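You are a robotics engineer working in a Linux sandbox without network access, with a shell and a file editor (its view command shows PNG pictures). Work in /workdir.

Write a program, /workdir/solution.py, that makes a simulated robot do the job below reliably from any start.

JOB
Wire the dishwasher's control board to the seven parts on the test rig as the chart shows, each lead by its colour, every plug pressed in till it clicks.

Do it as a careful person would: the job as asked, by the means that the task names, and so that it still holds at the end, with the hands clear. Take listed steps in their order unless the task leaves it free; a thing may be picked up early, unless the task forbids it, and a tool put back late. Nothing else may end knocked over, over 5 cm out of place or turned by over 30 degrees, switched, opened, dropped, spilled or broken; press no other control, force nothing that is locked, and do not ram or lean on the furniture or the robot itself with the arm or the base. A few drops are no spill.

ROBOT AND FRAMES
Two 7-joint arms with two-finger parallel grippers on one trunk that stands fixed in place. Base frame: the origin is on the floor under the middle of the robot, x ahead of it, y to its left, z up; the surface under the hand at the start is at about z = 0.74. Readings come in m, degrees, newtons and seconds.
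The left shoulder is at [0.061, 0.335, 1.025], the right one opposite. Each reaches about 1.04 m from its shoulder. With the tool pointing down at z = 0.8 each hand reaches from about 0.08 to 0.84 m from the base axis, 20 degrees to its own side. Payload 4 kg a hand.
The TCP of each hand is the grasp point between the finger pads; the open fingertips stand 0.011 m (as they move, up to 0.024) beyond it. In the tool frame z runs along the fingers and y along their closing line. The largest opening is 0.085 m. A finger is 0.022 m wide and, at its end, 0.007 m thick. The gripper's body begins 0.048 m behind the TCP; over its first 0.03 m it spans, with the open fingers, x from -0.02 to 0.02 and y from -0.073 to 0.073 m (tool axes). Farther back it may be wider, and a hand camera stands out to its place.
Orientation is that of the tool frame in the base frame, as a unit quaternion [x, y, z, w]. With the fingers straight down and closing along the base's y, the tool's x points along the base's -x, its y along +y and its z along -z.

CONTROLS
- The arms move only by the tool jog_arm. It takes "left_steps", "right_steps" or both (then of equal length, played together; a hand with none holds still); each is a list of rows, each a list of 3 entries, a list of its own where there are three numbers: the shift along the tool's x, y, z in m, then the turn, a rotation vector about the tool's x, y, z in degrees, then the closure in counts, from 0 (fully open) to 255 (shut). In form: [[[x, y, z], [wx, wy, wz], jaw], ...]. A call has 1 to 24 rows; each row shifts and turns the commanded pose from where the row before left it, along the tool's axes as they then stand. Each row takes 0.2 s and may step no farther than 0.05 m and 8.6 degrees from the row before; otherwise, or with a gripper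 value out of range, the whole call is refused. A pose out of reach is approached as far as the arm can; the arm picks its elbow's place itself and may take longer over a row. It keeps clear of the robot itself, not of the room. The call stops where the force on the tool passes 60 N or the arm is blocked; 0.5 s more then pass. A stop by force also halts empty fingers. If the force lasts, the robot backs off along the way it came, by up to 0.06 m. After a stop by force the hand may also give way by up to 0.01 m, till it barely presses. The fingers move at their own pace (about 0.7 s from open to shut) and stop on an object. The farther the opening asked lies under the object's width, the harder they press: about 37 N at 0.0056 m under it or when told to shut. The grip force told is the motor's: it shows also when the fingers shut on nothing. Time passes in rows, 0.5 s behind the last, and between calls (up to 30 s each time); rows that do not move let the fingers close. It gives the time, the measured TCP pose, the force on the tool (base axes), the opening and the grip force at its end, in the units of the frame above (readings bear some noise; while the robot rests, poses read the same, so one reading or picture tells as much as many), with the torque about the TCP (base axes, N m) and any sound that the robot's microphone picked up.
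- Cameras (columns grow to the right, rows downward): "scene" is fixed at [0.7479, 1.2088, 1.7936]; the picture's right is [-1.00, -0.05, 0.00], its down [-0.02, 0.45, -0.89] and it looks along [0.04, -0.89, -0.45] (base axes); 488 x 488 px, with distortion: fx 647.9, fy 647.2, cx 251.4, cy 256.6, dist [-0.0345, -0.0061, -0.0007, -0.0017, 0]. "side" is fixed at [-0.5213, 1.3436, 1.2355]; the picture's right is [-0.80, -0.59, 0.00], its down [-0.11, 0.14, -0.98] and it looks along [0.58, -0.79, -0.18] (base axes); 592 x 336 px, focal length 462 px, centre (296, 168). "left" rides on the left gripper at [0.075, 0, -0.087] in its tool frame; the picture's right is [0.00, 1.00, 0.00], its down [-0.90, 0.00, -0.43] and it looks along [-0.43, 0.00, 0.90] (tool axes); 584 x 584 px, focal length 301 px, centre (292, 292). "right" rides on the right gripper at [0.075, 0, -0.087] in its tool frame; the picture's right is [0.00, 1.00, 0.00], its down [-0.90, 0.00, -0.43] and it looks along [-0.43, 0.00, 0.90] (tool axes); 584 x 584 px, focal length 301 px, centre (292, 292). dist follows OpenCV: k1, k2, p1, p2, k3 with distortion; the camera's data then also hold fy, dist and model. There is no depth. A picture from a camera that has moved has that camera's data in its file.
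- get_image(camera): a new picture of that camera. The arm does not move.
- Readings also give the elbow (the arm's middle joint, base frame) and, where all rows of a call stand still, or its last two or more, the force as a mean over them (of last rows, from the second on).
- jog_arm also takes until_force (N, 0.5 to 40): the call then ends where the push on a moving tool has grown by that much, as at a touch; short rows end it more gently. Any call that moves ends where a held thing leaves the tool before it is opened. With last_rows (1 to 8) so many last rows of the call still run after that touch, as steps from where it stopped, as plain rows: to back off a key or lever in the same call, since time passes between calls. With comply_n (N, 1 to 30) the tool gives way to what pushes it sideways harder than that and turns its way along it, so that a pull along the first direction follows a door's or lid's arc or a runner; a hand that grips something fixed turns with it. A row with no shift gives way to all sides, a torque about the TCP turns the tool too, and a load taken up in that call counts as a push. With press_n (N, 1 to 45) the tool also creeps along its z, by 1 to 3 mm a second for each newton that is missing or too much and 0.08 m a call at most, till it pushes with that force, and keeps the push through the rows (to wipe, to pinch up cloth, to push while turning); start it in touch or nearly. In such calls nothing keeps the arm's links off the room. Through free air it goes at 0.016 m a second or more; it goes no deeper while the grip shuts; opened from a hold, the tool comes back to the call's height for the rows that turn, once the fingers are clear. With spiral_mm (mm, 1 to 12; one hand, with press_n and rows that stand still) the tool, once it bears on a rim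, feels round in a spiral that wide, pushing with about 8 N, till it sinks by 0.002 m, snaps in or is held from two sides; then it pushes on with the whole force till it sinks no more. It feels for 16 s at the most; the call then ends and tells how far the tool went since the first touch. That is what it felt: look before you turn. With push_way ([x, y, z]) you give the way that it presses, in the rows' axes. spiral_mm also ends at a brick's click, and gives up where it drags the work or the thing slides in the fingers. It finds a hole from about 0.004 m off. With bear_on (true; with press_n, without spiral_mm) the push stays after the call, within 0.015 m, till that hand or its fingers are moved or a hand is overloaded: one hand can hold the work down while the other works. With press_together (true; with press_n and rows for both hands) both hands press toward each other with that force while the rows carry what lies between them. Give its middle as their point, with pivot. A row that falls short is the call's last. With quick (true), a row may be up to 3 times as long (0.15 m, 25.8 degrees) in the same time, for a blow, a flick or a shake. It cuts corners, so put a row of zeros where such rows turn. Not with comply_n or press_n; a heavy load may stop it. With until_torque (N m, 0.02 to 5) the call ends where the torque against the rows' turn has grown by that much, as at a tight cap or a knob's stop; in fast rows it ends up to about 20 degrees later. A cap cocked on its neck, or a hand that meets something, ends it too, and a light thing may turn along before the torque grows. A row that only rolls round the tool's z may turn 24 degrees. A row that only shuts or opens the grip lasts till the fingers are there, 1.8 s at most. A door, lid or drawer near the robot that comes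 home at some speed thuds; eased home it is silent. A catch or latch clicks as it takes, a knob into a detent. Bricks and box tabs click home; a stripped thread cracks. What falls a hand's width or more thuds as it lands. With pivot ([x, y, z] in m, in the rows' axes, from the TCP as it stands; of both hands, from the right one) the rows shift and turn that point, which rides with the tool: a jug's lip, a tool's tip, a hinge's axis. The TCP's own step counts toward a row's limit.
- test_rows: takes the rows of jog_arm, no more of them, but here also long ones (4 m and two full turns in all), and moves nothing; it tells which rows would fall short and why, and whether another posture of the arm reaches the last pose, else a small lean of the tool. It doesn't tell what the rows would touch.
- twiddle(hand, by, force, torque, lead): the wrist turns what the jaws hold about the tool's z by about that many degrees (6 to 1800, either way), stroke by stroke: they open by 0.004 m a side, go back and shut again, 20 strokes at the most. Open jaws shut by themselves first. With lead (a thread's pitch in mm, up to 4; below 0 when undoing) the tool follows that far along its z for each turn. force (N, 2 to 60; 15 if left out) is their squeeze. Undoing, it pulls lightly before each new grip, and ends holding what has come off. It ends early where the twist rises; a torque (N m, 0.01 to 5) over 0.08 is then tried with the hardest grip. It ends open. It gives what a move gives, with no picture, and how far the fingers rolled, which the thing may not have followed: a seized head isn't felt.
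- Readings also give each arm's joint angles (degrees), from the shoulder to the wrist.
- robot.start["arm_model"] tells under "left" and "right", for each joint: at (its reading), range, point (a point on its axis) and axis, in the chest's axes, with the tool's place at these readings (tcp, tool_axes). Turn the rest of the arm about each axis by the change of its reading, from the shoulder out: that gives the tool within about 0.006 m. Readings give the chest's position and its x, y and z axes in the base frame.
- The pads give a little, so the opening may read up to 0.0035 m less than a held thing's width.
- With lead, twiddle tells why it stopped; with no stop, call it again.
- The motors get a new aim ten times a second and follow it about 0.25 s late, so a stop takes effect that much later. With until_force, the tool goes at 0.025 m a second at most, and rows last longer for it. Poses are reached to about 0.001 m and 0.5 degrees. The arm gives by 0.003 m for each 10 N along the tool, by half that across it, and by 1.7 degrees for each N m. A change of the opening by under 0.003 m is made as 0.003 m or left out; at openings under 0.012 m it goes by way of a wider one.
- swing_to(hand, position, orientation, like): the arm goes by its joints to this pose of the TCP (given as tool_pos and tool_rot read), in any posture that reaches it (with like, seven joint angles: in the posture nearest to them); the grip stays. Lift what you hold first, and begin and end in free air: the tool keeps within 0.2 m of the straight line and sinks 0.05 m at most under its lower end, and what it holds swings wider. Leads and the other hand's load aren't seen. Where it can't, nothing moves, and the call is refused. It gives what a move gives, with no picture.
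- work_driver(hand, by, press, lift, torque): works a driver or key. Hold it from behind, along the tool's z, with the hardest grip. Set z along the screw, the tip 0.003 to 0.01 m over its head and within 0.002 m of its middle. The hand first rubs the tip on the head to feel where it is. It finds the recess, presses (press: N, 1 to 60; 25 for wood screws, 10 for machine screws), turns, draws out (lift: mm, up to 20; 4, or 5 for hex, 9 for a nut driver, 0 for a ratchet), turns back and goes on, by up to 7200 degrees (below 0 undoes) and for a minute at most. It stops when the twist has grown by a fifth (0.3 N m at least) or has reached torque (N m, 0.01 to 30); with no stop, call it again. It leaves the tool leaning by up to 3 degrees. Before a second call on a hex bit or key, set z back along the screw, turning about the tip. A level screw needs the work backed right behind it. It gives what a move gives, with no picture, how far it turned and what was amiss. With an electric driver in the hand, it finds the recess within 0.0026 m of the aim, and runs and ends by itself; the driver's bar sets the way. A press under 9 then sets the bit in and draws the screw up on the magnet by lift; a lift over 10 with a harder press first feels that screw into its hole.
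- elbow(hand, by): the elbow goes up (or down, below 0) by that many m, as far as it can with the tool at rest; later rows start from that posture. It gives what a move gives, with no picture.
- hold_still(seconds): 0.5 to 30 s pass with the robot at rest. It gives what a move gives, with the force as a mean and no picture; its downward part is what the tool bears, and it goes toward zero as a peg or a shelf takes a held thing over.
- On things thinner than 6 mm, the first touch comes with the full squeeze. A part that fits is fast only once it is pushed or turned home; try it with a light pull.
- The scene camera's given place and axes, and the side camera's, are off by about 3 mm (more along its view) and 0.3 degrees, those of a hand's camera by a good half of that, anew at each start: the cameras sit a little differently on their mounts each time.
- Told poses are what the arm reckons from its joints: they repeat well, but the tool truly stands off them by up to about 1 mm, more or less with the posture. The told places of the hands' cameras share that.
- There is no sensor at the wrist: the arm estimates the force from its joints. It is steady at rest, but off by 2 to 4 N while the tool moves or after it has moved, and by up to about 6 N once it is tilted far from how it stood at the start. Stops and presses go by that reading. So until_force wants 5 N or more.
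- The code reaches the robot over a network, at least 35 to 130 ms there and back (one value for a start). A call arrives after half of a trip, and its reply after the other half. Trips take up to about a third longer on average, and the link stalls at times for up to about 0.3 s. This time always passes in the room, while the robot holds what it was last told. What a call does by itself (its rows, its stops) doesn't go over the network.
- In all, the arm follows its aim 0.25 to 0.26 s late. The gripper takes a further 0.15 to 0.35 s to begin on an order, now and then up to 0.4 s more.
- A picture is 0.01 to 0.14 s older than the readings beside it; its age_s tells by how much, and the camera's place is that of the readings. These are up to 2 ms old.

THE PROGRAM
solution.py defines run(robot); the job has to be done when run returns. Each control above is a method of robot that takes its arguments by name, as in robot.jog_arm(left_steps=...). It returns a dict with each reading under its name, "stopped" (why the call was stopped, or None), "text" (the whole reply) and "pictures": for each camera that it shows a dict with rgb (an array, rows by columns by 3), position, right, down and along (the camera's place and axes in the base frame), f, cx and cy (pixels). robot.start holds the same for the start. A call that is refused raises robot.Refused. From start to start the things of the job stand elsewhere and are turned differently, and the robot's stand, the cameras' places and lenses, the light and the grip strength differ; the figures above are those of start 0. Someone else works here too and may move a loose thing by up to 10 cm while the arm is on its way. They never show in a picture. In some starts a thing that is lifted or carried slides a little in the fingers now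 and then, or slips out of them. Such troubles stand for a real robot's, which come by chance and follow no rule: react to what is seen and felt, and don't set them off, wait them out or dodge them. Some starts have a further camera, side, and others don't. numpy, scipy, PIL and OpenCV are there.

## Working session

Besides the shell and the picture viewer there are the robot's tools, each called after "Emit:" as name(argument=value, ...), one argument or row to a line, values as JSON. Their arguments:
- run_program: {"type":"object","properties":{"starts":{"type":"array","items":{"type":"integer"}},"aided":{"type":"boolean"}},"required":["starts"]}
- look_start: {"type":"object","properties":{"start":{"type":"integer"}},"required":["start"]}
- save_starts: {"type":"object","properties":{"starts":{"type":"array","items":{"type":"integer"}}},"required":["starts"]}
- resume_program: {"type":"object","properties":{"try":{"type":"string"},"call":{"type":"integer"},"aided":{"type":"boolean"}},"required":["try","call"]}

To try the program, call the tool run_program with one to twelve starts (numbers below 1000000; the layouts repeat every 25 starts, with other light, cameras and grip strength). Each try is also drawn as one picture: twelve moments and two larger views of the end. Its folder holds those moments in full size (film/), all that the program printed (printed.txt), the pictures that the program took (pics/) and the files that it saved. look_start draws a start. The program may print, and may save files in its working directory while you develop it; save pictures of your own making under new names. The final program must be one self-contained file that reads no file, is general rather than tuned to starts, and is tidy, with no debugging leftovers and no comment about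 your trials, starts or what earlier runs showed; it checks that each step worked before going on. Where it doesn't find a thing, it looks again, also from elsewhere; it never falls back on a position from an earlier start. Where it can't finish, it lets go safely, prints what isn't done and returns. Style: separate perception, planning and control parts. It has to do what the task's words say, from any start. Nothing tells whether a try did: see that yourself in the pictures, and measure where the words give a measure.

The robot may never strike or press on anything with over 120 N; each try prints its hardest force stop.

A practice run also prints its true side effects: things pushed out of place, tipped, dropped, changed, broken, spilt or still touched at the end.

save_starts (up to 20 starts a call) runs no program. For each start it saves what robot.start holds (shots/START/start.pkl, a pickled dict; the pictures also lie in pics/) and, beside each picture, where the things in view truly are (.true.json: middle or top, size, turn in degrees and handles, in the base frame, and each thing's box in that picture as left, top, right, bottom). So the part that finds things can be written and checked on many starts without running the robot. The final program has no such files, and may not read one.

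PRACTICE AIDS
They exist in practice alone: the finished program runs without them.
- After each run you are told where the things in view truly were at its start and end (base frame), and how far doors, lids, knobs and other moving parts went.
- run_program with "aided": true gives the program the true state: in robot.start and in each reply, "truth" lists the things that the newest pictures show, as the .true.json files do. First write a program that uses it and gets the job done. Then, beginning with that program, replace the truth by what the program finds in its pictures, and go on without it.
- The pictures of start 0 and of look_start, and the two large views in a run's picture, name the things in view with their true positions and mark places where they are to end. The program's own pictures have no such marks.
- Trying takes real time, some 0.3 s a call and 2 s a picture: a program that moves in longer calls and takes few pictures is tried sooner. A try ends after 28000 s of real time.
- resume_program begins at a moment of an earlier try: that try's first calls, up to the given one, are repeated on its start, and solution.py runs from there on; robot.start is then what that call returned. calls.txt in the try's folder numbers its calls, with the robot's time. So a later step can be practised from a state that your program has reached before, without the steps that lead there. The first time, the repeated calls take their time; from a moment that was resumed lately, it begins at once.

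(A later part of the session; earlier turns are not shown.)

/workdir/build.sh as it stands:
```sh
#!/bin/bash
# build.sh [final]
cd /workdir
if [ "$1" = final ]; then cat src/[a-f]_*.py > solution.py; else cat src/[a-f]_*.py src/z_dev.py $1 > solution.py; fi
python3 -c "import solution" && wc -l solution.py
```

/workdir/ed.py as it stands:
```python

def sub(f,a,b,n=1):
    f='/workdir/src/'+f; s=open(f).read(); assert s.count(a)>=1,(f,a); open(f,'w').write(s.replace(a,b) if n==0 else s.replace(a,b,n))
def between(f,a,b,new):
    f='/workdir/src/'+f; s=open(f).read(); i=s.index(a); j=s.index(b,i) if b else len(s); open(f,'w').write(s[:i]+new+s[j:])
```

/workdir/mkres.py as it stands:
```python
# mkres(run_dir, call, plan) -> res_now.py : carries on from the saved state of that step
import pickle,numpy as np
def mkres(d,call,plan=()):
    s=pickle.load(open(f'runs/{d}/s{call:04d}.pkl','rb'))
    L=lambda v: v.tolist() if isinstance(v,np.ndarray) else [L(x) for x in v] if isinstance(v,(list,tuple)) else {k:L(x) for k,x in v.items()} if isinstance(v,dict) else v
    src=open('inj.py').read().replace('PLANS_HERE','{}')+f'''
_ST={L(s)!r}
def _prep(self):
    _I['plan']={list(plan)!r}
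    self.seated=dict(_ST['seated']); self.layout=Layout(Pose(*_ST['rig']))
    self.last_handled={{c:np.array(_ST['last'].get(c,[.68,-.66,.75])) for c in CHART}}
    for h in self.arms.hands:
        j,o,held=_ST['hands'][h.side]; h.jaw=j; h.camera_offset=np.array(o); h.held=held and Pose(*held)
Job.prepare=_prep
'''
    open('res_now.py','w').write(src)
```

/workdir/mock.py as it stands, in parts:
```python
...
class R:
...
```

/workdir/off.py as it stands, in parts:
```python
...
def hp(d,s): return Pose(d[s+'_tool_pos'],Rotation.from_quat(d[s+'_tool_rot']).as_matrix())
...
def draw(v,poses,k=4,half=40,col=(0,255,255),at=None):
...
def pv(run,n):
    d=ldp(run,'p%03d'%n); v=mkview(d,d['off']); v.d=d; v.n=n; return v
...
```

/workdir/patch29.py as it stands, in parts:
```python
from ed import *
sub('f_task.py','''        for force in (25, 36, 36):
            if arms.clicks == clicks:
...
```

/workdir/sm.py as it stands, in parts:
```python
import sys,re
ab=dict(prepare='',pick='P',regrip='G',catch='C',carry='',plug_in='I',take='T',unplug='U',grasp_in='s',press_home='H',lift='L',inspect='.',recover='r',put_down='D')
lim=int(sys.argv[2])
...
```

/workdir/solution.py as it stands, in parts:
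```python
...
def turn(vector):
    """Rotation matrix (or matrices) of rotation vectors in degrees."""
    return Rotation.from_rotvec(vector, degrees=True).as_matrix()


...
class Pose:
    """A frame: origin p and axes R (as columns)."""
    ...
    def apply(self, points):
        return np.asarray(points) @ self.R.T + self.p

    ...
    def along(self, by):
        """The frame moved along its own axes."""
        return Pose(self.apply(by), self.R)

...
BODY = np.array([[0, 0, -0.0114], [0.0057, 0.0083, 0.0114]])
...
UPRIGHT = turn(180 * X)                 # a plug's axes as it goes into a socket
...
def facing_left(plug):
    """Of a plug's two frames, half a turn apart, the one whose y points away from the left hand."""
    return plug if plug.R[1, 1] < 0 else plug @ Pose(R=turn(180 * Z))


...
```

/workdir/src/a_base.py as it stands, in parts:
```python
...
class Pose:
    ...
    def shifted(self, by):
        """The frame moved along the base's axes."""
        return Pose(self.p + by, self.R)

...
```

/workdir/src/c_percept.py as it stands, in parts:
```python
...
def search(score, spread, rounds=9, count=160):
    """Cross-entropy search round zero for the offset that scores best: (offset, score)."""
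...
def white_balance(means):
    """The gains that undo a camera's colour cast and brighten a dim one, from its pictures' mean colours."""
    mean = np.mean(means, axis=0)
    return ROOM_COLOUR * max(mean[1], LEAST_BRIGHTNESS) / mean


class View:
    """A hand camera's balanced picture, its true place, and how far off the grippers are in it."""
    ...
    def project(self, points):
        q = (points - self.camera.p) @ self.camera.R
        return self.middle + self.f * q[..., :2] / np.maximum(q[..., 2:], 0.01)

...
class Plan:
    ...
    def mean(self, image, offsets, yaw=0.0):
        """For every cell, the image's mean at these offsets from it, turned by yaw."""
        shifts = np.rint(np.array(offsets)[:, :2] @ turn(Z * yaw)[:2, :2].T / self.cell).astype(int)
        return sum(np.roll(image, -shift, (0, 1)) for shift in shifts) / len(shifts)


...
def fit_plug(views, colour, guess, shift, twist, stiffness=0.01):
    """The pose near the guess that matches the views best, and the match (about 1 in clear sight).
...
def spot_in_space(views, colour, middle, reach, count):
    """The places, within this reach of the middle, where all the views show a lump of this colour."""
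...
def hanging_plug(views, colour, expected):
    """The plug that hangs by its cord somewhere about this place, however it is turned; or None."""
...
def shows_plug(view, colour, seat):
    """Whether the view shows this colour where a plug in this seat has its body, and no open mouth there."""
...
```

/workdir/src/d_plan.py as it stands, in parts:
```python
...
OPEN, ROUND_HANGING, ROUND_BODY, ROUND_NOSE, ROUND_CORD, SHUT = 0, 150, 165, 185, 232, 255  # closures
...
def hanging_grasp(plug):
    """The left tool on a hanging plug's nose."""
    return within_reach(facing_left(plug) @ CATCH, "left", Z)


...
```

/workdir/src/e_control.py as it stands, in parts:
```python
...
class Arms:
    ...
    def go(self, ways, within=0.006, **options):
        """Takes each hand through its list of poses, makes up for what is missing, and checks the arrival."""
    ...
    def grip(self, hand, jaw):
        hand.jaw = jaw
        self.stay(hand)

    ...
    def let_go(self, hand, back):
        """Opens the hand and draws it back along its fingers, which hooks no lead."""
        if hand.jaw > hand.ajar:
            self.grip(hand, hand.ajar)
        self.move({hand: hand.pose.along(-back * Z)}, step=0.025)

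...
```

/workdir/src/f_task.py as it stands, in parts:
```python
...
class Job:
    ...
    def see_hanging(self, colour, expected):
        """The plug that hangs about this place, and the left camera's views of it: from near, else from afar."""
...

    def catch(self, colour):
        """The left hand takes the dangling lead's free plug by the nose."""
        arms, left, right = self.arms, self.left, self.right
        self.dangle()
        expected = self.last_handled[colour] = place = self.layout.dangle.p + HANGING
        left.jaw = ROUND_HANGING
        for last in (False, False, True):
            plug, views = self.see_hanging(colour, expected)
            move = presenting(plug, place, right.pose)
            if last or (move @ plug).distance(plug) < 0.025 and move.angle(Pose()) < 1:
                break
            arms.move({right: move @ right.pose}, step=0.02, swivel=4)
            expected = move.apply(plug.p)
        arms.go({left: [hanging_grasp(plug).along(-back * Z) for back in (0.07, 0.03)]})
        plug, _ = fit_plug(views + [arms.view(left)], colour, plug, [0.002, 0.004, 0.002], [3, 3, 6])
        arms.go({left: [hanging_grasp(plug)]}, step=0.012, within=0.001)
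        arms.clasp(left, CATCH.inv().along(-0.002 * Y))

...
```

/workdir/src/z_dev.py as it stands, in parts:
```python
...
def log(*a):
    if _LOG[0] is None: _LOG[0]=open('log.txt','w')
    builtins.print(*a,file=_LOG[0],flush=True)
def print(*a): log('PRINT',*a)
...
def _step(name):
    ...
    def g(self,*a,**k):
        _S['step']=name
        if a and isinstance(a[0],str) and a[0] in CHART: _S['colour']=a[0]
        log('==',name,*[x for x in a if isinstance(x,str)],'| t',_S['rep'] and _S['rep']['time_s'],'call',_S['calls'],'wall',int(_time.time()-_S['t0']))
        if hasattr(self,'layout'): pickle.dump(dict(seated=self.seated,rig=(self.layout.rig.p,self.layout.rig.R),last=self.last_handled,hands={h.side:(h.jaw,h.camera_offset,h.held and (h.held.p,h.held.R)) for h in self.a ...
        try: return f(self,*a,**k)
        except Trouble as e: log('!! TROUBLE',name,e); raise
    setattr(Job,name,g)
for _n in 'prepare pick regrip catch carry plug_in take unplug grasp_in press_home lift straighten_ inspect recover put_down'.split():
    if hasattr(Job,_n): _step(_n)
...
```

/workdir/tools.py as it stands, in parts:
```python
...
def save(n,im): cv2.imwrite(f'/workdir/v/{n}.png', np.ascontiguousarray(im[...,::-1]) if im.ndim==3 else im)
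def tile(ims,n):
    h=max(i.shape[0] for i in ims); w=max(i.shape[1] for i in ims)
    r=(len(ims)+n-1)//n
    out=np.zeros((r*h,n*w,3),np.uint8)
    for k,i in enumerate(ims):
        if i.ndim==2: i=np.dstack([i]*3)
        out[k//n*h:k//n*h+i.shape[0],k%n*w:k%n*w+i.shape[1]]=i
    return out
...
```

```bash
cd /workdir; python3 - <<'E'
import pickle,cv2,numpy as np
from tools import *
ims=[]
for n in (21,22,23,24):
    d=pickle.load(open(f'runs/030_start88/p{n:03d}.pkl','rb')); c=list(d['pictures'].values())[0]
    ims.append(cv2.resize(cv2.imdecode(c['rgb'],1),(400,400)))
    print(n,[(t['name'],t['centre'],t.get('tilt')) for t in d['truth'] if t['name'].startswith('red')])
save('a',tile(ims,4))
E
ls runs/030_start88/film | head -20
```

```text
21 [('red harness lead', [0.581, -0.126, 1.05], None), ('red harness plug', [0.598, -0.117, 0.906], 84), ('red harness plug', [0.61, -0.129, 1.134], 3)]
22 [('red harness lead', [0.581, -0.126, 1.05], None), ('red harness plug', [0.598, -0.118, 0.906], 84), ('red harness plug', [0.61, -0.128, 1.134], 3)]
23 [('red harness lead', [0.581, -0.126, 1.05], None), ('red harness plug', [0.598, -0.118, 0.906], 84), ('red harness plug', [0.61, -0.128, 1.134], 3)]
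24 [('red harness lead', [0.581, -0.126, 1.05], None), ('red harness plug', [0.598, -0.118, 0.906], 84), ('red harness plug', [0.61, -0.128, 1.134], 3)]
00_0s.png
01_42s.png
02_77s.png
03_111s.png
04_157s.png
05_225s.png
06_345s.png
07_479s.png
08_623s.png
09_731s.png
10_868s.png
11_974s.png
```

View /workdir/v/a.png

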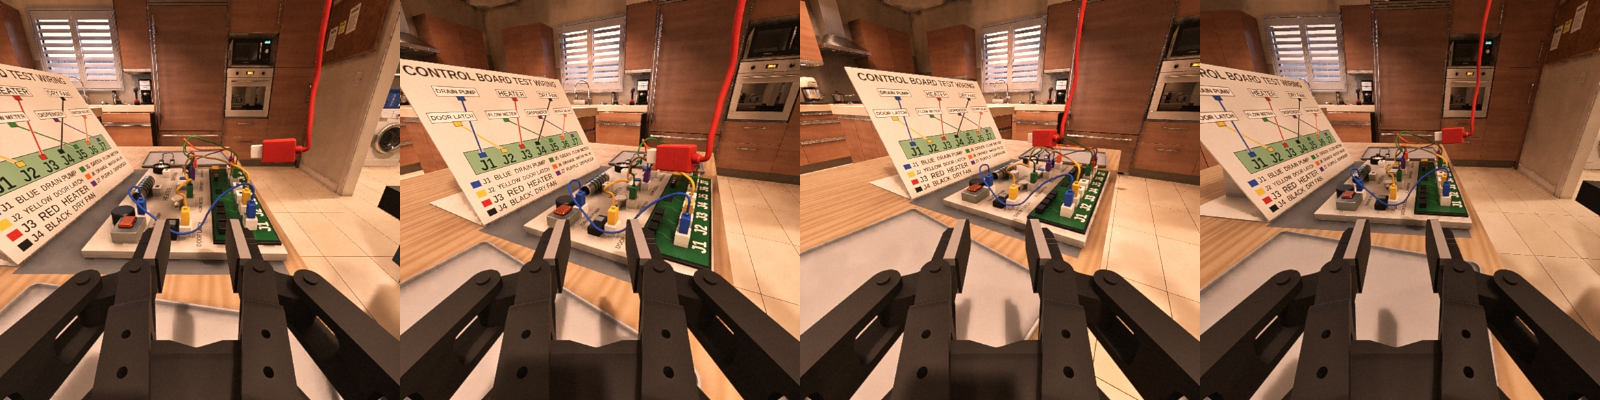

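```bash
cd /workdir; python3 - <<'E'
import glob,re,collections
n=0
for r in '019 020 023 025 027'.split():
    for d in sorted(glob.glob(f'runs/{r}_start*')):
        n+=1; step=col=''; ev=[]; c=0; cs=0
        for l in open(d+'/log.txt'):
            if l.startswith('=='):
                w=l.split(); step=w[1]
                if w[2] in 'purple orange green yellow blue red black'.split(): col=w[2]
                cs=c
            m=re.search(r' c (\d+)',l)
            if m: c=int(m[1])
            if l.startswith('PRINT') and re.search('left the tool|lost the plug|missed the plug',l): ev.append(f'{col[:3]}:{step}+{c-cs}'+('M' if 'missed' in l else ''))
        if ev: print(d[5:],' '.join(ev))
print(n)
E
```

```text
019_start41 ora:grasp_in+3
020_start54 ora:regrip+1
025_start88 yel:regrip+10M
025_start90 bla:take+9M
48
```

```bash
cd /workdir; python3 - <<'E'
import glob,re,collections,numpy as np
A=collections.defaultdict(list)
for r in '012 014 019 020 023 024 025 027'.split():
    for d in sorted(glob.glob(f'runs/{r}_start*')):
        step=col=''
        for l in open(d+'/log.txt'):
            if l.startswith('=='):
                w=l.split(); step=w[1]
                if w[2] in 'purple orange green yellow blue red black'.split(): col=w[2]
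            for h,v in re.findall(r'inhand (\w) \[([^]]*)\]',l):
                A[step,h].append((np.array(v.split(),float),d[5:],col[:3]))
for k,v in A.items():
    e=np.array([x[0] for x in v]); m=np.median(e,0); dev=np.linalg.norm(e-m,axis=1)
    big=sorted({(x[1],x[2],round(float(q))) for x,q in zip(v,dev) if q>(3.2 if k[1]=='r' else 5)})
    print(k,len(v),m,np.percentile(dev,[50,95,99]).round(1),[' '.join(map(str,b)).replace('_start',':') for b in big][:14])
E
```

```text
('regrip', 'r') 644 [0.2 0.1 0.5] [1.1 2.3 3.3] ['014:0 gre 7', '014:19 gre 4', '019:44 red 3', '020:48 gre 3', '024:57 gre 3', '024:62 pur 3', '024:62 pur 4', '027:88 red 4']
('catch', 'r') 1019 [-0.2  0.   0. ] [1.1 2.2 3.5] ['014:9 red 5', '020:48 pur 4', '020:48 pur 5', '020:48 red 4']
('plug_in', 'l') 27 [-0.1  1.   0.2] [2.1 4.6 6.6] ['014:9 red 7']
('plug_in', 'r') 52 [-0.3   0.2   0.35] [1.  2.3 2.6] []
('take', 'l') 612 [ 0.  -0.6 -0.4] [2.  5.8 6.7] ['014:19 yel 6', '014:24 pur 6', '014:24 yel 5', '014:9 yel 6', '019:36 blu 10', '019:38 red 6', '020:47 pur 6', '020:48 pur 7', '020:49 bla 8', '020:53 gre 6', '020:53 red 7', '020:54 red 5', '023:78 bla 6', '023:78 gre 6']
('carry', 'l') 271 [ 0.  -0.6 -0.4] [1.9 5.3 6.2] ['019:36 blu 10', '019:38 red 6', '020:47 pur 5', '020:48 pur 7', '020:53 gre 5', '020:53 red 6', '020:54 red 5', '023:78 gre 6', '023:79 blu 6', '023:80 pur 5', '024:60 gre 5', '024:63 red 6', '025:83 gre 5', '025:83 pur 6']
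('carry', 'r') 540 [-0.2  0.1  0. ] [1.2 2.6 3.3] ['019:37 yel 3', '020:45 red 3', '020:46 red 3', '020:48 gre 3', '020:48 pur 4', '020:48 pur 5', '024:62 blu 4', '027:88 pur 4']
('lift', 'r') 92 [-1.  -0.3 -0.2] [0.7 1.1 1.2] []
```

```bash
cd /workdir; sed -n 22,30p off.py | cut -c1-260; cat > patch30.py <<'E'
from ed import *
between('c_percept.py','def hanging_plug(','def shows_plug(','''def hanging_plug(views, colour, expected):
    """The plug that hangs by its cord somewhere about this place, upright or on a kink; or None."""
    middle = expected - BODY[0]
    spots = spot_in_space(views, colour, middle, (0.13, 0.09, 0.08), 6 if colour == "black" else 2)
    upright = [turn(yaw * Z) @ UPRIGHT for yaw in (0, -60, 60)]
    kinked = [turn(yaw * Z) @ turn(80 * Y) @ turn(spin * Z) @ UPRIGHT for yaw in range(0, 360, 60) for spin in (0, 90)]
    fits = []
    for places, attitudes in (([middle] + spots, upright), (spots[:3], kinked)):
        fits += [fit_plug(views, colour, Pose(place, axes).along(-BODY[0]), [0.003] * 3, [16, 16, 20])
                 for place in places for axes in attitudes]
        plug, match = fit_plug(views, colour, max(fits, key=lambda fit: fit[1])[0], [0.0015] * 3, [6, 6, 10])
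        if match > 0.7 and plug.R[2, 2] < -0.8:
            break
    return plug if match > 0.5 else None


''')
E
python3 patch30.py; ./build.sh final; cat > t14.py <<'E'
import sys,time,pickle,numpy as np,cv2
import solution as S
from solution import *
from scipy.spatial.transform import Rotation
from tools import save,tile
from off import hp,draw
run=sys.argv[1]; col=sys.argv[2]
def ld(n):
    d=pickle.load(open(f'runs/{run}/p{n:03d}.pkl','rb'))
    for c in d['pictures'].values(): c['rgb']=cv2.imdecode(c['rgb'],1)
    return d
import glob
N=len(glob.glob(f'runs/{run}/p[0-9]*.pkl')); D=[ld(n) for n in range(1,N+1)]
g=white_balance([d['pictures']['left']['rgb'].mean((0,1)) for d in D if 'left' in d['pictures']])
ims=[]
for n in map(int,sys.argv[3:]):
    V=[View(d['pictures']['left'],d['off']['left'],g,[(hp(d,s),d[s+'_finger_gap']) for s in('left','right')]) for d in D[n-1:n+1]]
    T=min([t for t in D[n]['truth'] if t['name']==col+' harness plug'],key=lambda t:t['centre'][2])
    y=[t for t in D[n]['truth'] if t['name']==col+' harness plug'][0]['centre'][1]
    t0=time.time(); P=hanging_plug(V,col,np.array([.657,-.128,.881]))
    if P is None: print(n,None); continue
    m=fit_plug(V,col,P,[1e-4]*3,[.1]*3)[1]
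    print(n,'%.0fs m %.2f'%(time.time()-t0,m),((P.apply([0,0,-.0072])-T['centre'])*1e3).round(1),'tilt',np.degrees(np.arccos(-P.R[2,2])).round(),T['tilt'],'y axis',facing_left(P).R[:,1].round(2))
    ims+=[draw(v,[P],k=3,half=45) for v in V]
save('a',tile(ims,6))
E
python3 t14.py 030_start88 red 3 9 11 16 21 23
```

```text
def pv(run,n):
    d=ldp(run,'p%03d'%n); v=mkview(d,d['off']); v.d=d; v.n=n; return v
def fits(run): return pickle.load(open(f'/workdir/runs/{run}/fits.pkl','rb'))
def tr(v,col,P):
    T=[t for t in v.d['truth'] or [] if t['name']==col+' harness plug']
    if not T: return None
    return min(T,key=lambda t:np.linalg.norm(P.apply([0,0,-.0072])-t['centre']))
1156 solution.py
3 1s m 1.02 [-0.6  0.2 -0.9] tilt 5.0 5 y axis [ 0.24 -0.97 -0.09]
9 5s m 0.87 [-0.6  0.5 -1.1] tilt 56.0 56 y axis [ 0.72 -0.69  0.05]
11 5s m 0.74 [-4.8  8.5  2.8] tilt 59.0 57 y axis [ 0.62 -0.78  0.04]
16 5s m 0.87 [-2.2  4.5  1. ] tilt 60.0 59 y axis [ 0.77 -0.63  0.09]
21 5s m 0.95 [ 0.1  0.4 -1. ] tilt 85.0 84 y axis [ 0.07 -0.08  0.99]
23 5s m 0.88 [-0.5  5.  -0.6] tilt 88.0 84 y axis [ 0.04 -0.03  1.  ]
```

```bash
cd /workdir; cat > patch31.py <<'E'
from ed import *
sub('f_task.py','''    def catch(self, colour):''','''    def stroke(self, plug):
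        """Runs the left fingers down the cord to a plug that hangs on a kink; tells where it hangs then."""
        arms, left = self.arms, self.left
        kink = plug.apply(-0.032 * Z)
        fork = hanging_grasp(Pose(kink + 0.045 * Z, turn(15 * Z) @ UPRIGHT)).along(0.004 * Z)
        arms.go({left: [fork.along(-0.07 * Z), fork]}, step=0.02)
        arms.grip(left, ROUND_CORD)
        with suppress(Trouble):
            arms.move({left: fork.shifted(-0.045 * Z)}, step=0.005, until_force=10)
        arms.grip(left, ROUND_HANGING)
        arms.let_go(left, 0.07)
        return kink - 0.04 * Z

    def catch(self, colour):''')
sub('f_task.py','''        for last in (False, False, True):
            plug, views = self.see_hanging(colour, expected)
            move =''','''        for last in (False, False, False, True):
            plug, views = self.see_hanging(colour, expected)
            if kinked(plug) and not last:
                expected = self.stroke(plug)
                continue
            move =''')
sub('c_percept.py','''def hanging_plug(views''','''def kinked(plug):
    """Whether a hanging plug stands far off the vertical."""
    return plug.R[2, 2] > -0.8


def hanging_plug(views''')
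sub('c_percept.py','''    kinked = [turn''','''    level = [turn''')
sub('c_percept.py','''(spots[:3], kinked))''','''(spots[:3], level))''')
sub('c_percept.py','''and plug.R[2, 2] < -0.8:''','''and not kinked(plug):''')
sub('z_dev.py',"'prepare pick regrip catch carry","'prepare pick regrip catch stroke carry")
E
python3 patch31.py; sed -i "s/put_down='D')/put_down='D',stroke='K')/" sm.py; sed -i "s/_S\['step'\]=name$/_S['step']=name if name!='stroke' else 'catch'/" src/z_dev.py; ./build.sh && python3 mock.py 3; head -3 runs/030_start88/calls.txt; grep -n ' 719.3 ' runs/030_start88/calls.txt; python3 -c "
from mkres import mkres
mkres('030_start88',114,[('black','carry',1,2,'r'),('black','take',2,1,'l')])"; ./build.sh res_now.py
```

```text
1248 solution.py
0 t 736 low 0.746 troubles 0 []
1 t 1019 low 0.746 troubles 14 []
2 t 966 low 0.746 troubles 8 []
1 12.5 s swing_to
2 18.9 s swing_to
3 19.0 s get_image
500:500 719.3 s jog_arm
1310 solution.py
```

Emit:
resume_program(
  try="030_start88",
  call=500,
  aided=true,
)

```text
start 88: the program ran to its end; ended at 1526 s after 497 calls; force stops 1, the hardest at 67 N; side effects: tr red lead a on the floor; tr red lead b on the floor; picture: runs/031_start88/film.png
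truly, at the start (base frame, m): yellow harness lead middle [0.613, 0.049, 0.747]; yellow harness plug middle [0.58, -0.043, 0.75], turned -107.0 degrees; yellow harness plug middle [0.617, -0.049, 0.75], turned -97.0 degrees; blue harness lead middle [0.64, -0.774, 0.747]; blue harness plug middle [0.612, -0.681, 0.75], turned -84.0 degrees; blue harness plug middle [0.65, -0.677, 0.75], turned -86.0 degrees; green harness lead middle [0.684, 0.037, 0.747]; green harness plug middle [0.651, -0.054, 0.75], turned -102.0 degrees; green harness plug middle [0.688, -0.06, 0.75], turned -105.0 degrees; red harness lead middle [0.712, -0.767, 0.747]; red harness plug middle [0.684, -0.674, 0.75], turned -82.0 degrees; red harness plug middle [0.722, -0.67, 0.75], turned -82.0 degrees; purple harness lead middle [0.755, 0.027, 0.747]; purple harness plug middle [0.722, -0.065, 0.75], turned -107.0 degrees; purple harness plug middle [0.759, -0.071, 0.75], turned -97.0 degrees; black harness lead middle [0.784, -0.76, 0.747]
truly, at the end (base frame, m): yellow harness lead middle [0.631, -0.279, 0.835]; yellow harness plug middle [0.666, -0.232, 0.782], turned 173.0 degrees; yellow harness plug middle [0.558, -0.272, 0.788], turned -8.0 degrees; blue harness lead middle [0.664, -0.236, 0.801]; blue harness plug middle [0.735, -0.274, 0.782], turned -7.0 degrees; blue harness plug middle [0.565, -0.227, 0.788], turned 172.0 degrees; green harness lead middle [0.616, -0.393, 0.829]; green harness plug middle [0.649, -0.33, 0.782], turned 173.0 degrees; green harness plug middle [0.535, -0.409, 0.788], turned -8.0 degrees; red harness plug middle [0.609, -0.305, 0.01], turned 174.0 degrees; purple harness lead middle [0.602, -0.491, 0.813]; purple harness plug middle [0.633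, -0.429, 0.782], turned 171.0 degrees; purple harness plug middle [0.519, -0.5, 0.788], turned -9.0 degrees; black harness lead middle [0.577, -0.42, 0.801]; black harness plug middle [0.492, -0.354, 0.73], turned 142.0 degrees; black harness plug middle [0.651, -0.465, 0.787], turned 137.0 degrees
```

```bash
cd /workdir; python3 sm.py 031 1500 88; head -60 runs/031_start88/log.txt | grep -v '^   rig' | sed -e 's/q \[[^]]*\] //' -e 's/  */ /g' | cut -c1-150 | awk '/^ fit/{last=$0;next} {if(last){print last; last=""} print}'
```

```text
88  red:CLK{20 thud}[20 (right): held thing left tool]r{21 thud, thud}.P[51 no red plug was found]r.P[80 no red plug was found]r.P[109 no red plug was found]r.P[138 no red plug was found]r.P[167 no red plug was found]r.P[196 no red plug was found]Dr. bla:PLGC#[249 forced drop]rTCLKKIT{313 thud}[313 (left): held thing left tool]r.wUs{334 pop}CLK[350 (left): force on tool passed its limit]rCLKK[399 a pose is out of reach]rCLI~~~~HUs[456 right has lost plug]rT{459 thud}[459 (left): held thing left tool]r.P[491 no black plug was found]Dr.[496 Not done: red lead is not plugged into][496 Not done: black lead is not plugged in] 

== catch red | t None call 0 wall 0
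== lift | t None call 0 wall 0
 mv r 255 {'until_force': 12} [ 738.6 -371.8 1109.9] f [ 0. 1. -0.] gap 0.0168 t 729.5 c 1 
 mv r 255 [ 614.1 -124.3 1204.5] f [-0. 1. -1.] gap 0.0168 t 731.9 c 2 
 mv r 255 [ 596.6 -128.1 1153.8] f [-0. 2. 0.] gap 0.0168 t 734.3 c 3 
 mv l 150 [656. -36.2 868.5] f [ 3. 3. -1.] gap 0.0348 t 737.6 c 4 
 pic 1 l inhand r [-2.1 0. 0.7] 
 mv l 150 [618.8 -46.1 865.7] f [2. 3. 1.] gap 0.0348 t 740.3 c 6 
 pic 2 l inhand r [-2.1 0. 0.8] 
 fit [1, 2] 0.99 [ 604.2 -120.9 897.2] d [ 0.3 0.1 -0. ] [-0. 1. -0.] vs truth [-0.6 0.1 -1.3] tilt 79 yaw -106.0
== stroke | t 740.3 call 7 wall 90
 mv l 150 [552.9 -36.7 935.3] f [0. 4. 0.] gap 0.0348 t 746.2 c 8 
 mv l 150 [ 573.2 -105.7 934.9] f [ 2. 3. -0.] gap 0.0348 t 747.7 c 9 
 mv l 232 [ 573. -105.9 934.9] f [ 2. 4. -0.] gap 0.0081 t 748.9 c 10 
 mv l 232 {'until_force': 10} [ 573.2 -104.4 890.2] f [4. 4. 3.] gap 0.0081 t 751.5 c 11 
 mv l 150 [ 573.2 -104.4 890.1] f [4. 4. 2.] gap 0.0348 t 752.7 c 12 
 mv l 150 [554.7 -36.4 890.4] f [ 2. 2. -0.] gap 0.0348 t 753.9 c 13 
 mv l 150 [573.6 -25.4 859.9] f [ 2. -3. 14.] gap 0.0348 t 755.2 c 14 
 mv l 150 [574. -21.8 853. ] f [ 2. -5. 18.] gap 0.0348 t 756.0 c 15 
 pic 3 l inhand r [-2.2 0.5 0.5] 
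 mv l 150 [537.9 -28.7 851.5] f [ 5. -4. 21.] gap 0.0348 t 757.9 c 17 
 pic 4 l inhand r [-1.9 0.7 0.3] 
 fit [3, 4] 0.37 [589.4 -86.9 791.5] d [0. 0.5 0.6] [1. 1. 0.] rv [ 2. -121. -110.] vs truth [ 34.7 -49.9 -33.9] tilt 10 yaw -96.0
 mv l 150 [483.6 39.7 857.6] f [ 13. -13. 32.] gap 0.0345 t 763.9 c 19 
 mv l 150 [479.9 55.1 829.9] f [2. 3. 0.] gap 0.0348 t 764.7 c 20 heard: thud | stopped in row 1 (right hand): the held thing left the tool; the comma
```

View /workdir/runs/031_start88/film.png

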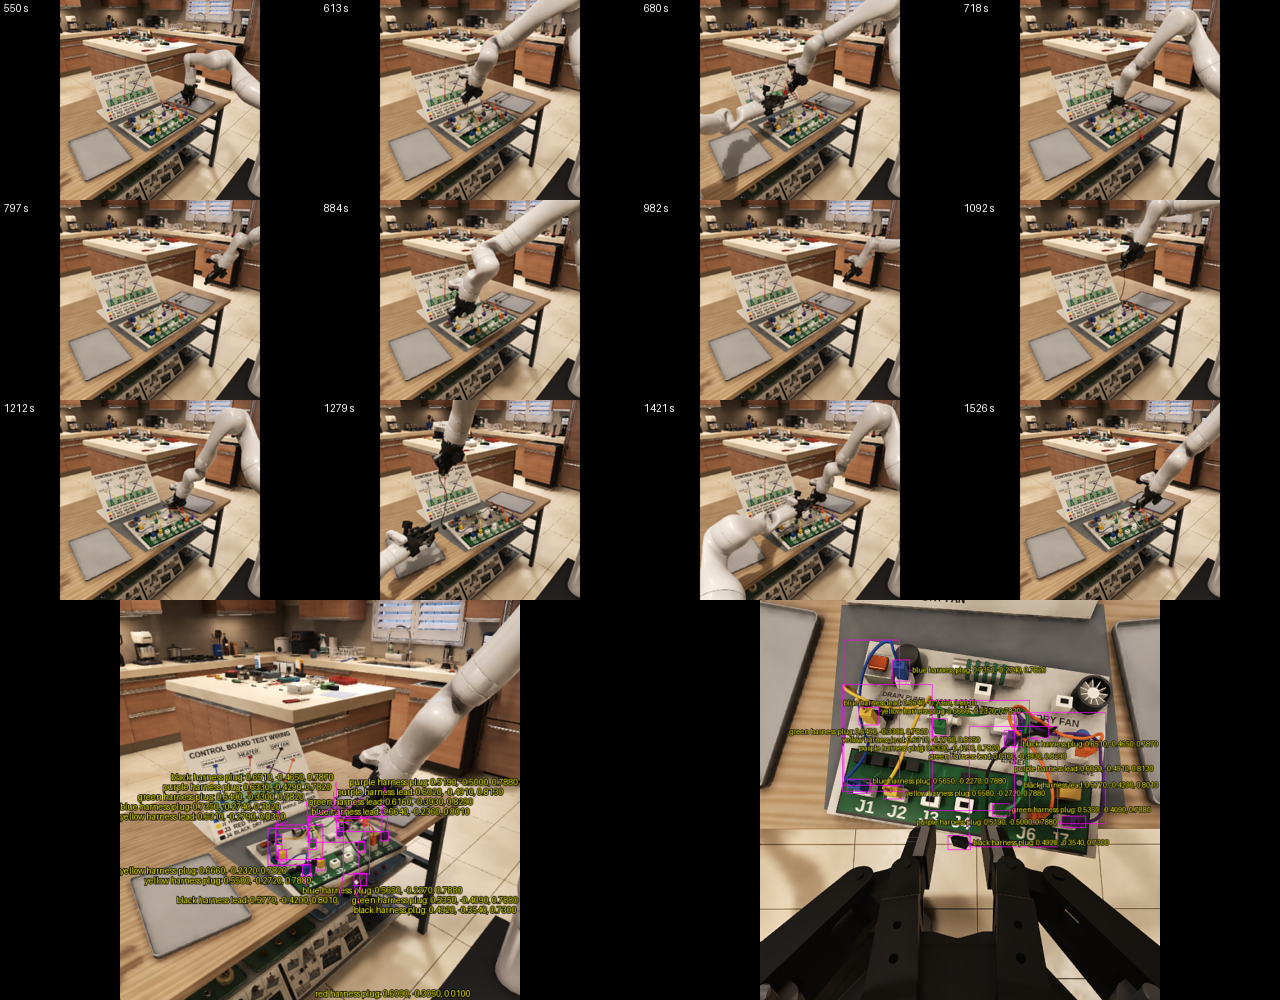

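```bash
cd /workdir; python3 - <<'E'
import pickle,cv2,numpy as np
from tools import *
ims=[]
for n in (2,3,4):
    d=pickle.load(open(f'runs/031_start88/p{n:03d}.pkl','rb')); c=list(d['pictures'].values())[0]
    ims.append(cv2.imdecode(c['rgb'],1))
    print(n,[(t['name'],t['centre'],t.get('tilt')) for t in d['truth'] if t['name'].startswith('red')])
save('a',tile(ims,3))
E
```

```text
2 [('red harness lead', [0.581, -0.128, 1.047], None), ('red harness plug', [0.598, -0.119, 0.9], 79), ('red harness plug', [0.608, -0.128, 1.131], 4)]
3 [('red harness lead', [0.595, -0.08, 0.997], None), ('red harness plug', [0.587, -0.03, 0.827], 10), ('red harness plug', [0.606, -0.125, 1.117], 2)]
4 [('red harness lead', [0.579, -0.079, 0.994], None), ('red harness plug', [0.553, -0.03, 0.825], 10), ('red harness plug', [0.605, -0.124, 1.115], 2)]
```

View /workdir/v/a.png

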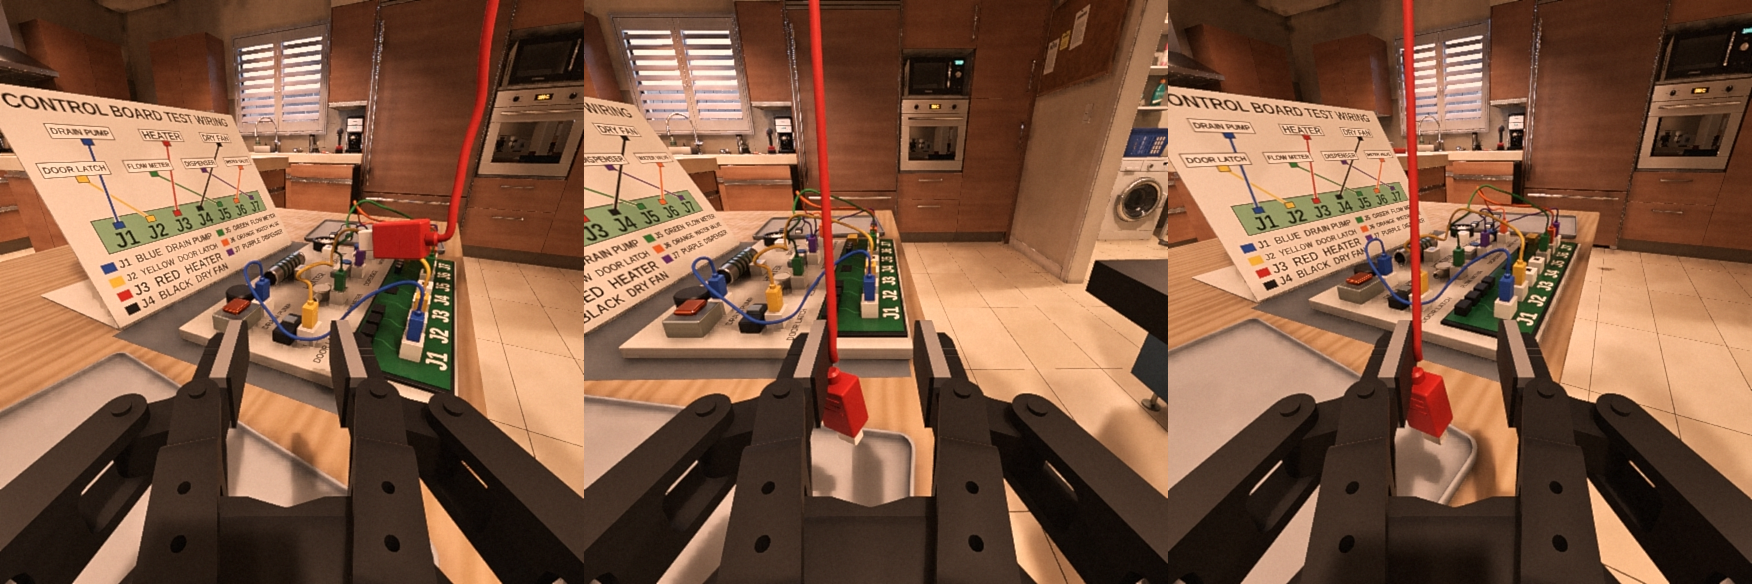

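```bash
cd /workdir; f(){ awk -v a=$1 -v b=$2 '{if(match($0,/ c [0-9]+/))c=substr($0,RSTART+3,RLENGTH-3)+0} c>=a&&c<=b' runs/031_start88/log.txt | sed -e 's/q \[[^]]*\] //' -e 's/  */ /g' -e 's/ t [0-9.]* / /' -e 's/gap 0.0/g/' | cut -c1-130 | awk '/^ fit/{last=$0;next} {if(last){print last; last=""} print}'; }; f 300 314; echo ...;  f 338 351; grep '^   rig' runs/031_start88/log.txt | cut -c1-70 | awk '{k=$2$3$4} 1' | tail -9
```

```text
 mv l 255 [ 658.5 -114.2 868.7] f [ 2. 1. -1.] g06 c 300 
== carry dry fan | call 300 wall 717
 mv l 255 [ 658.4 -114.5 968.7] f [ 2. 2. -2.] g06 c 301 
 mv r 255 [ 654.1 -244.1 1159.6] f [-0. 1. -1.] g168 c 301 
 mv l 255 [ 656.3 -377.7 960.4] f [ 2. 2. -3.] g06 c 302 
 mv r 255 [ 714.6 -490.4 964.6] f [ 0. -0. -0.] g168 c 302 
 mv l 255 [ 656.4 -376.9 910.5] f [ 1. 3. -4.] g06 c 303 
 mv r 255 [ 713.7 -491.6 903.4] f [-1. 1. -0.] g168 c 303 
 pic 66 r 
 rig [ 575.4 -367.9 780.7] d [ 0.2 0.1 -0. ] -1.22 [0.7 0.6]
== plug_in black dry fan | call 304 wall 736
 mv r 255 [ 734.2 -492.1 833.5] f [-0. 1. -0.] g168 c 305 
 mv r 255 [ 732.8 -491.2 817.7] f [-1. -0. -0.] g168 c 306 
 mv r 255 [ 733.8 -490.6 816.7] f [-0. 0. -0.] g168 c 307 
 mv r 255 {'press_n': 12} [ 734.9 -491.4 811. ] f [-4. 2. 11.] g168 plug [ 748.4 -491.9 782. ] c 308 
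 mv r 255 {'press_n': 25} [ 734. -491.4 805.4] f [-7. 2. 23.] g168 plug [ 748.1 -491.9 776.7] c 309 heard: snap
 mv r 255 {'press_n': 2} [ 734.4 -491.5 805.6] f [ 4. -0. 2.] g168 plug [ 748.1 -492. 776.7] c 310 
 mv r 165 [ 734.4 -491.5 805.5] f [-1. 1. 0.] g3 c 311 
 mv r 165 [ 671.3 -489. 894.8] f [ 1. 2. -2.] g296 c 312 
== take black | call 312 wall 796
 mv r 165 [ 615.8 -488.8 995.8] f [-1. 2. -1.] g3 c 313 heard: thud | stopped in row 3 (left hand): the held thing left the tool; 
!! TROUBLE take stopped in row 3 (left hand): the held thing left the tool; the commanded pose is now the measured one
PRINT black lead: stopped in row 3 (left hand): the held thing left the tool; the commanded pose is now the measured one
== recover | call 313 wall 803
 mv r 165 [ 593.8 -490.4 1030.1] f [-0. 0. 0.] g3 c 314 
...
 mv l 150 [656.5 -29.4 867.4] f [ 2. 3. -1.] g348 c 338 
 pic 69 l 
 mv l 150 [618.3 -36.4 867.8] f [ 2. 3. -1.] g348 c 340 
 pic 70 l 
 fit [69, 70] 0.56 [ 595. -134.5 835.7] d [0.1 0.1 0. ] [-0. 0. -0.] 
== stroke | call 341 wall 911
 mv l 150 [572.7 -90.9 864. ] f [ 1. 3. -1.] g348 c 342 
 mv l 150 [ 590.3 -160.2 863.9] f [2. 3. 1.] g348 c 343 
 mv l 232 [ 590.1 -160. 863.9] f [3. 3. 1.] g081 c 344 
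 mv l 232 {'until_force': 10} [ 590.7 -158.8 819.7] f [-0. 3. 0.] g081 c 345 
 mv l 150 [ 590.7 -158.8 819.6] f [-0. 3. 0.] g348 c 346 
 mv l 150 [572.2 -90.6 819.2] f [ 2. 2. -0.] g348 c 347 
 mv l 150 [583.9 -87.3 795.8] f [-11. -10. 30.] g348 c 348 
 mv l 150 [611.9 -65.4 793.9] f [ 5. 0. 49.] g348 c 349 
 mv l 150 [614.2 -63.7 792.4] f [ 2. 3. -2.] g348 c 350 stops so far: 1, the hardest at 67 N | stopped in row 1 (left hand): the f
!! TROUBLE catch stopped in row 1 (left hand): the force on the tool passed its limit at 67 N (the readings are from after the sto
PRINT black lead: stopped in row 1 (left hand): the force on the tool passed its limit at 67 N (the readings are from after the st
== recover | call 350 wall 940
 mv l 150 [614. 17.3 845.4] f [ 3. 4. -1.] g348 c 351 stops so far: 1, the hardest at 67 N
   rig [ 575.3 -367.5  780.7] d [-0.   0.4 -0. ] -1.17 [0.7 0.7 0.7 0.
   rig [ 575.6 -367.9  780.7] d [ 0.3 -0.3 -0. ] -1.17 [0.7 0.7 0.7 0.
   rig [ 575.2 -368.   780.7] d [-0.4 -0.1  0. ] -1.22 [0.7 0.7 0.7 0.
   rig [ 575.4 -367.9  780.7] d [ 0.2  0.1 -0. ] -1.22 [0.7 0.6]
   rig [ 576.7 -366.7  780.7] d [1.3 1.2 0. ] -1.22 [0.  0.1 0.1]
   rig [ 543.  -361.5  780.7] d [ 0. -2.  0.] -11.0 [0.2 0.7 0.3]
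   rig [ 544.5 -358.5  780.7] d [ 1.5  1.  -0. ] -11.0 [0.7 0.4]
   rig [ 542.9 -361.6  780.7] d [-1.6 -3.1  0. ] -10.02 [0.7 0.7 0.7 0
   rig [ 542.4 -362.2  780.7] d [-0.5 -0.6 -0. ] -9.72 [0.7 0.7 0.7 0.
```

```bash
cd /workdir; python3 - <<'E'
import pickle,cv2,numpy as np
from tools import *
ims=[]
for r,n in (('030_start88',6),('030_start88',19),('031_start88',66)):
    d=pickle.load(open(f'runs/{r}/p{n:03d}.pkl','rb')); c=list(d['pictures'].values())[0]
    ims.append(cv2.imdecode(c['rgb'],1))
save('a',tile(ims,3))
E
```

```text
(no output)
```

View /workdir/v/a.png

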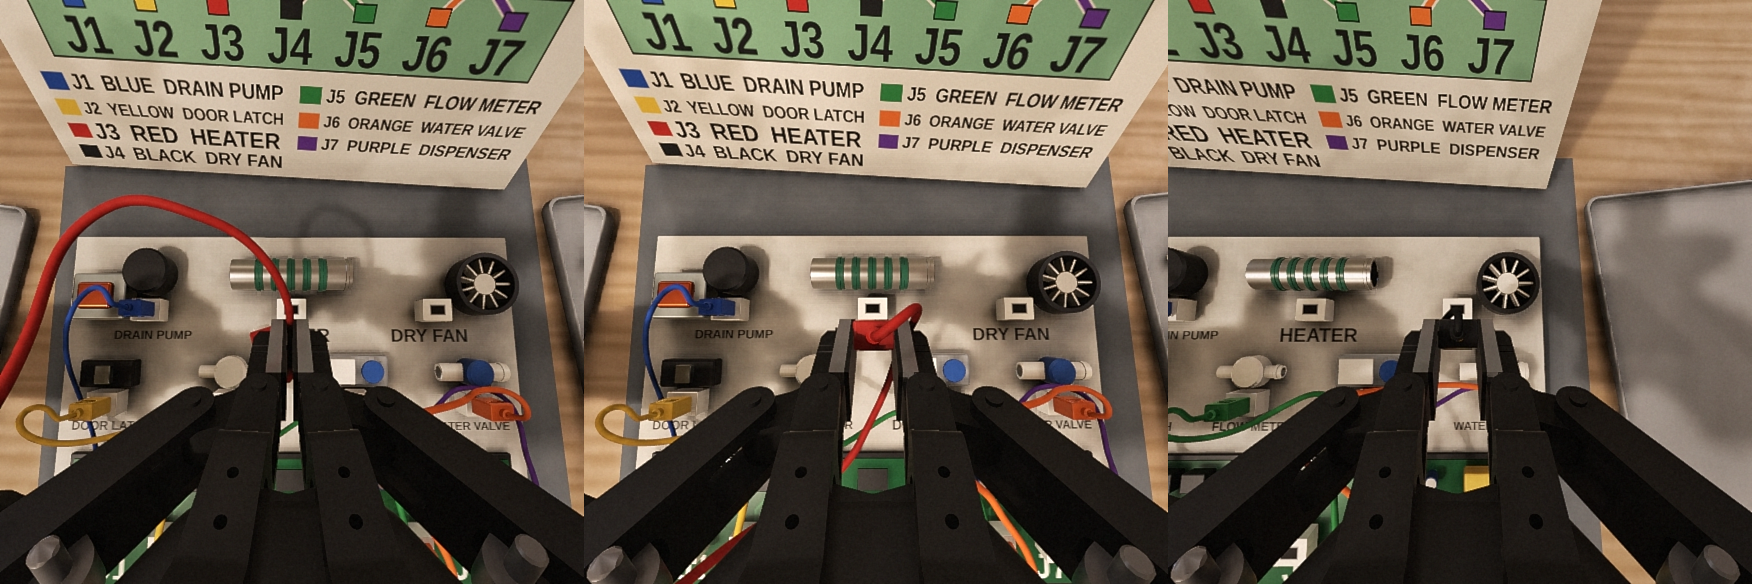

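```bash
cd /workdir; python3 - <<'E'
import pickle,cv2,numpy as np,glob
from tools import *
from off import *
F=[f for f in fits('031_start88') if f['views']==[69,70]]; P=Pose(*F[-1]['fit'])
print(sorted(round(f['m'],2) for f in F)[-5:])
ims=[]
for n in (69,70):
    v=pv('031_start88',n); im=(v.rgb*255).astype(np.uint8).copy(); cv2.circle(im,tuple(int(x) for x in v.project(P.p)),14,(0,255,0),1); ims.append(im[:400])
save('a',tile(ims,2))
M={True:[],False:[]}
for d in glob.glob('runs/02[0357]_start*'):
    for f in fits(d[5:]):
        if f['step']=='catch' and f['args'][0][1]==[6,6,10]: M[f['colour']=='black'].append(f['m'])
for k in M: print(k,np.percentile(M[k],[0,2,10,50]).round(2))
E
```

```text
[0.54, 0.55, 0.55, 0.56, 0.56]Traceback (most recent call last):
  File "<stdin>", line 12, in <module>
  File "/workdir/off.py", line 24, in fits
    def fits(run): return pickle.load(open(f'/workdir/runs/{run}/fits.pkl','rb'))
                                      ~~~~^^^^^^^^^^^^^^^^^^^^^^^^^^^^^^^^^^^^^^
FileNotFoundError: [Errno 2] No such file or directory: '/workdir/runs/020_start52/fits.pkl'
```

View /workdir/v/a.png

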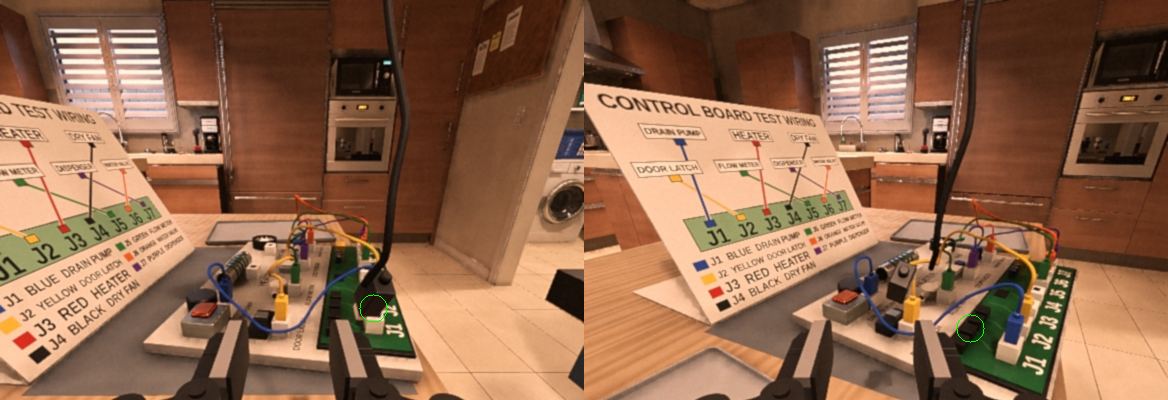

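```bash
cd /workdir; python3 - <<'E'
import pickle,numpy as np,glob
M={True:[],False:[]}
for d in glob.glob('runs/02[03457]_start*/fits.pkl'):
    for f in pickle.load(open(d,'rb')):
        if f['step']=='catch' and f['args'][0][1]==[6,6,10]: M[f['colour']=='black'].append(f['m'])
for k in M: print(k,len(M[k]),np.sort(M[k])[:8].round(2),np.median(M[k]).round(2))
E
awk '/^== (catch|stroke)/{print} /^   fit/{last=$0;next} {if(last&&/^(==|   mv)/){print last; last=""}}' runs/031_start88/log.txt | grep -A1 -B1 stroke | cut -c1-140 | tail -14
```

```text
True 47 [0.69 0.72 0.83 0.86 0.87 0.87 0.91 0.92] 0.98
False 308 [-0.05 -0.02 -0.02 -0.    0.04  0.05  0.09  0.14] 0.95
== stroke | t 1102.5 call 270 wall 587
   fit [57, 58] 0.84 [ 636.6 -174.7  901.2] d [ 0.  0. -0.] [-0.  0.  0.]  
== stroke | t 1123.2 call 280 wall 631
   fit [59, 60] 0.60 [ 611.3 -128.2  942.6] d [ 0.1 -0.   0.2] [-0.  0. -0.] rv [ -14.  121. -117.] 
--
== catch black | t 1215.9 call 334 wall 841
== stroke | t 1237.9 call 341 wall 911
   fit [69, 70] 0.56 [ 595.  -134.5  835.7] d [0.1 0.1 0. ] [-0.  0. -0.]  
== catch black | t 1260.8 call 352 wall 946
== stroke | t 1270.8 call 359 wall 971
   fit [71, 72] 0.65 [ 633.  -112.4  858.3] d [ 0.1 -0.  -0.3] [-0.  0. -0.]  
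   fit [73, 74] 0.50 [ 684.2 -165.7  907.1] d [ 0.  -0.2  0. ] [ 0. -0. -0.] rv [ 7. -7. 39.] 
== stroke | t 1302.3 call 376 wall 1051
   fit [75, 76] 0.60 [ 670.6 -164.6  881.6] d [-0.  -0.2 -0.1] [1. 0. 1.] rv [ -3. 133. -93.] 
```

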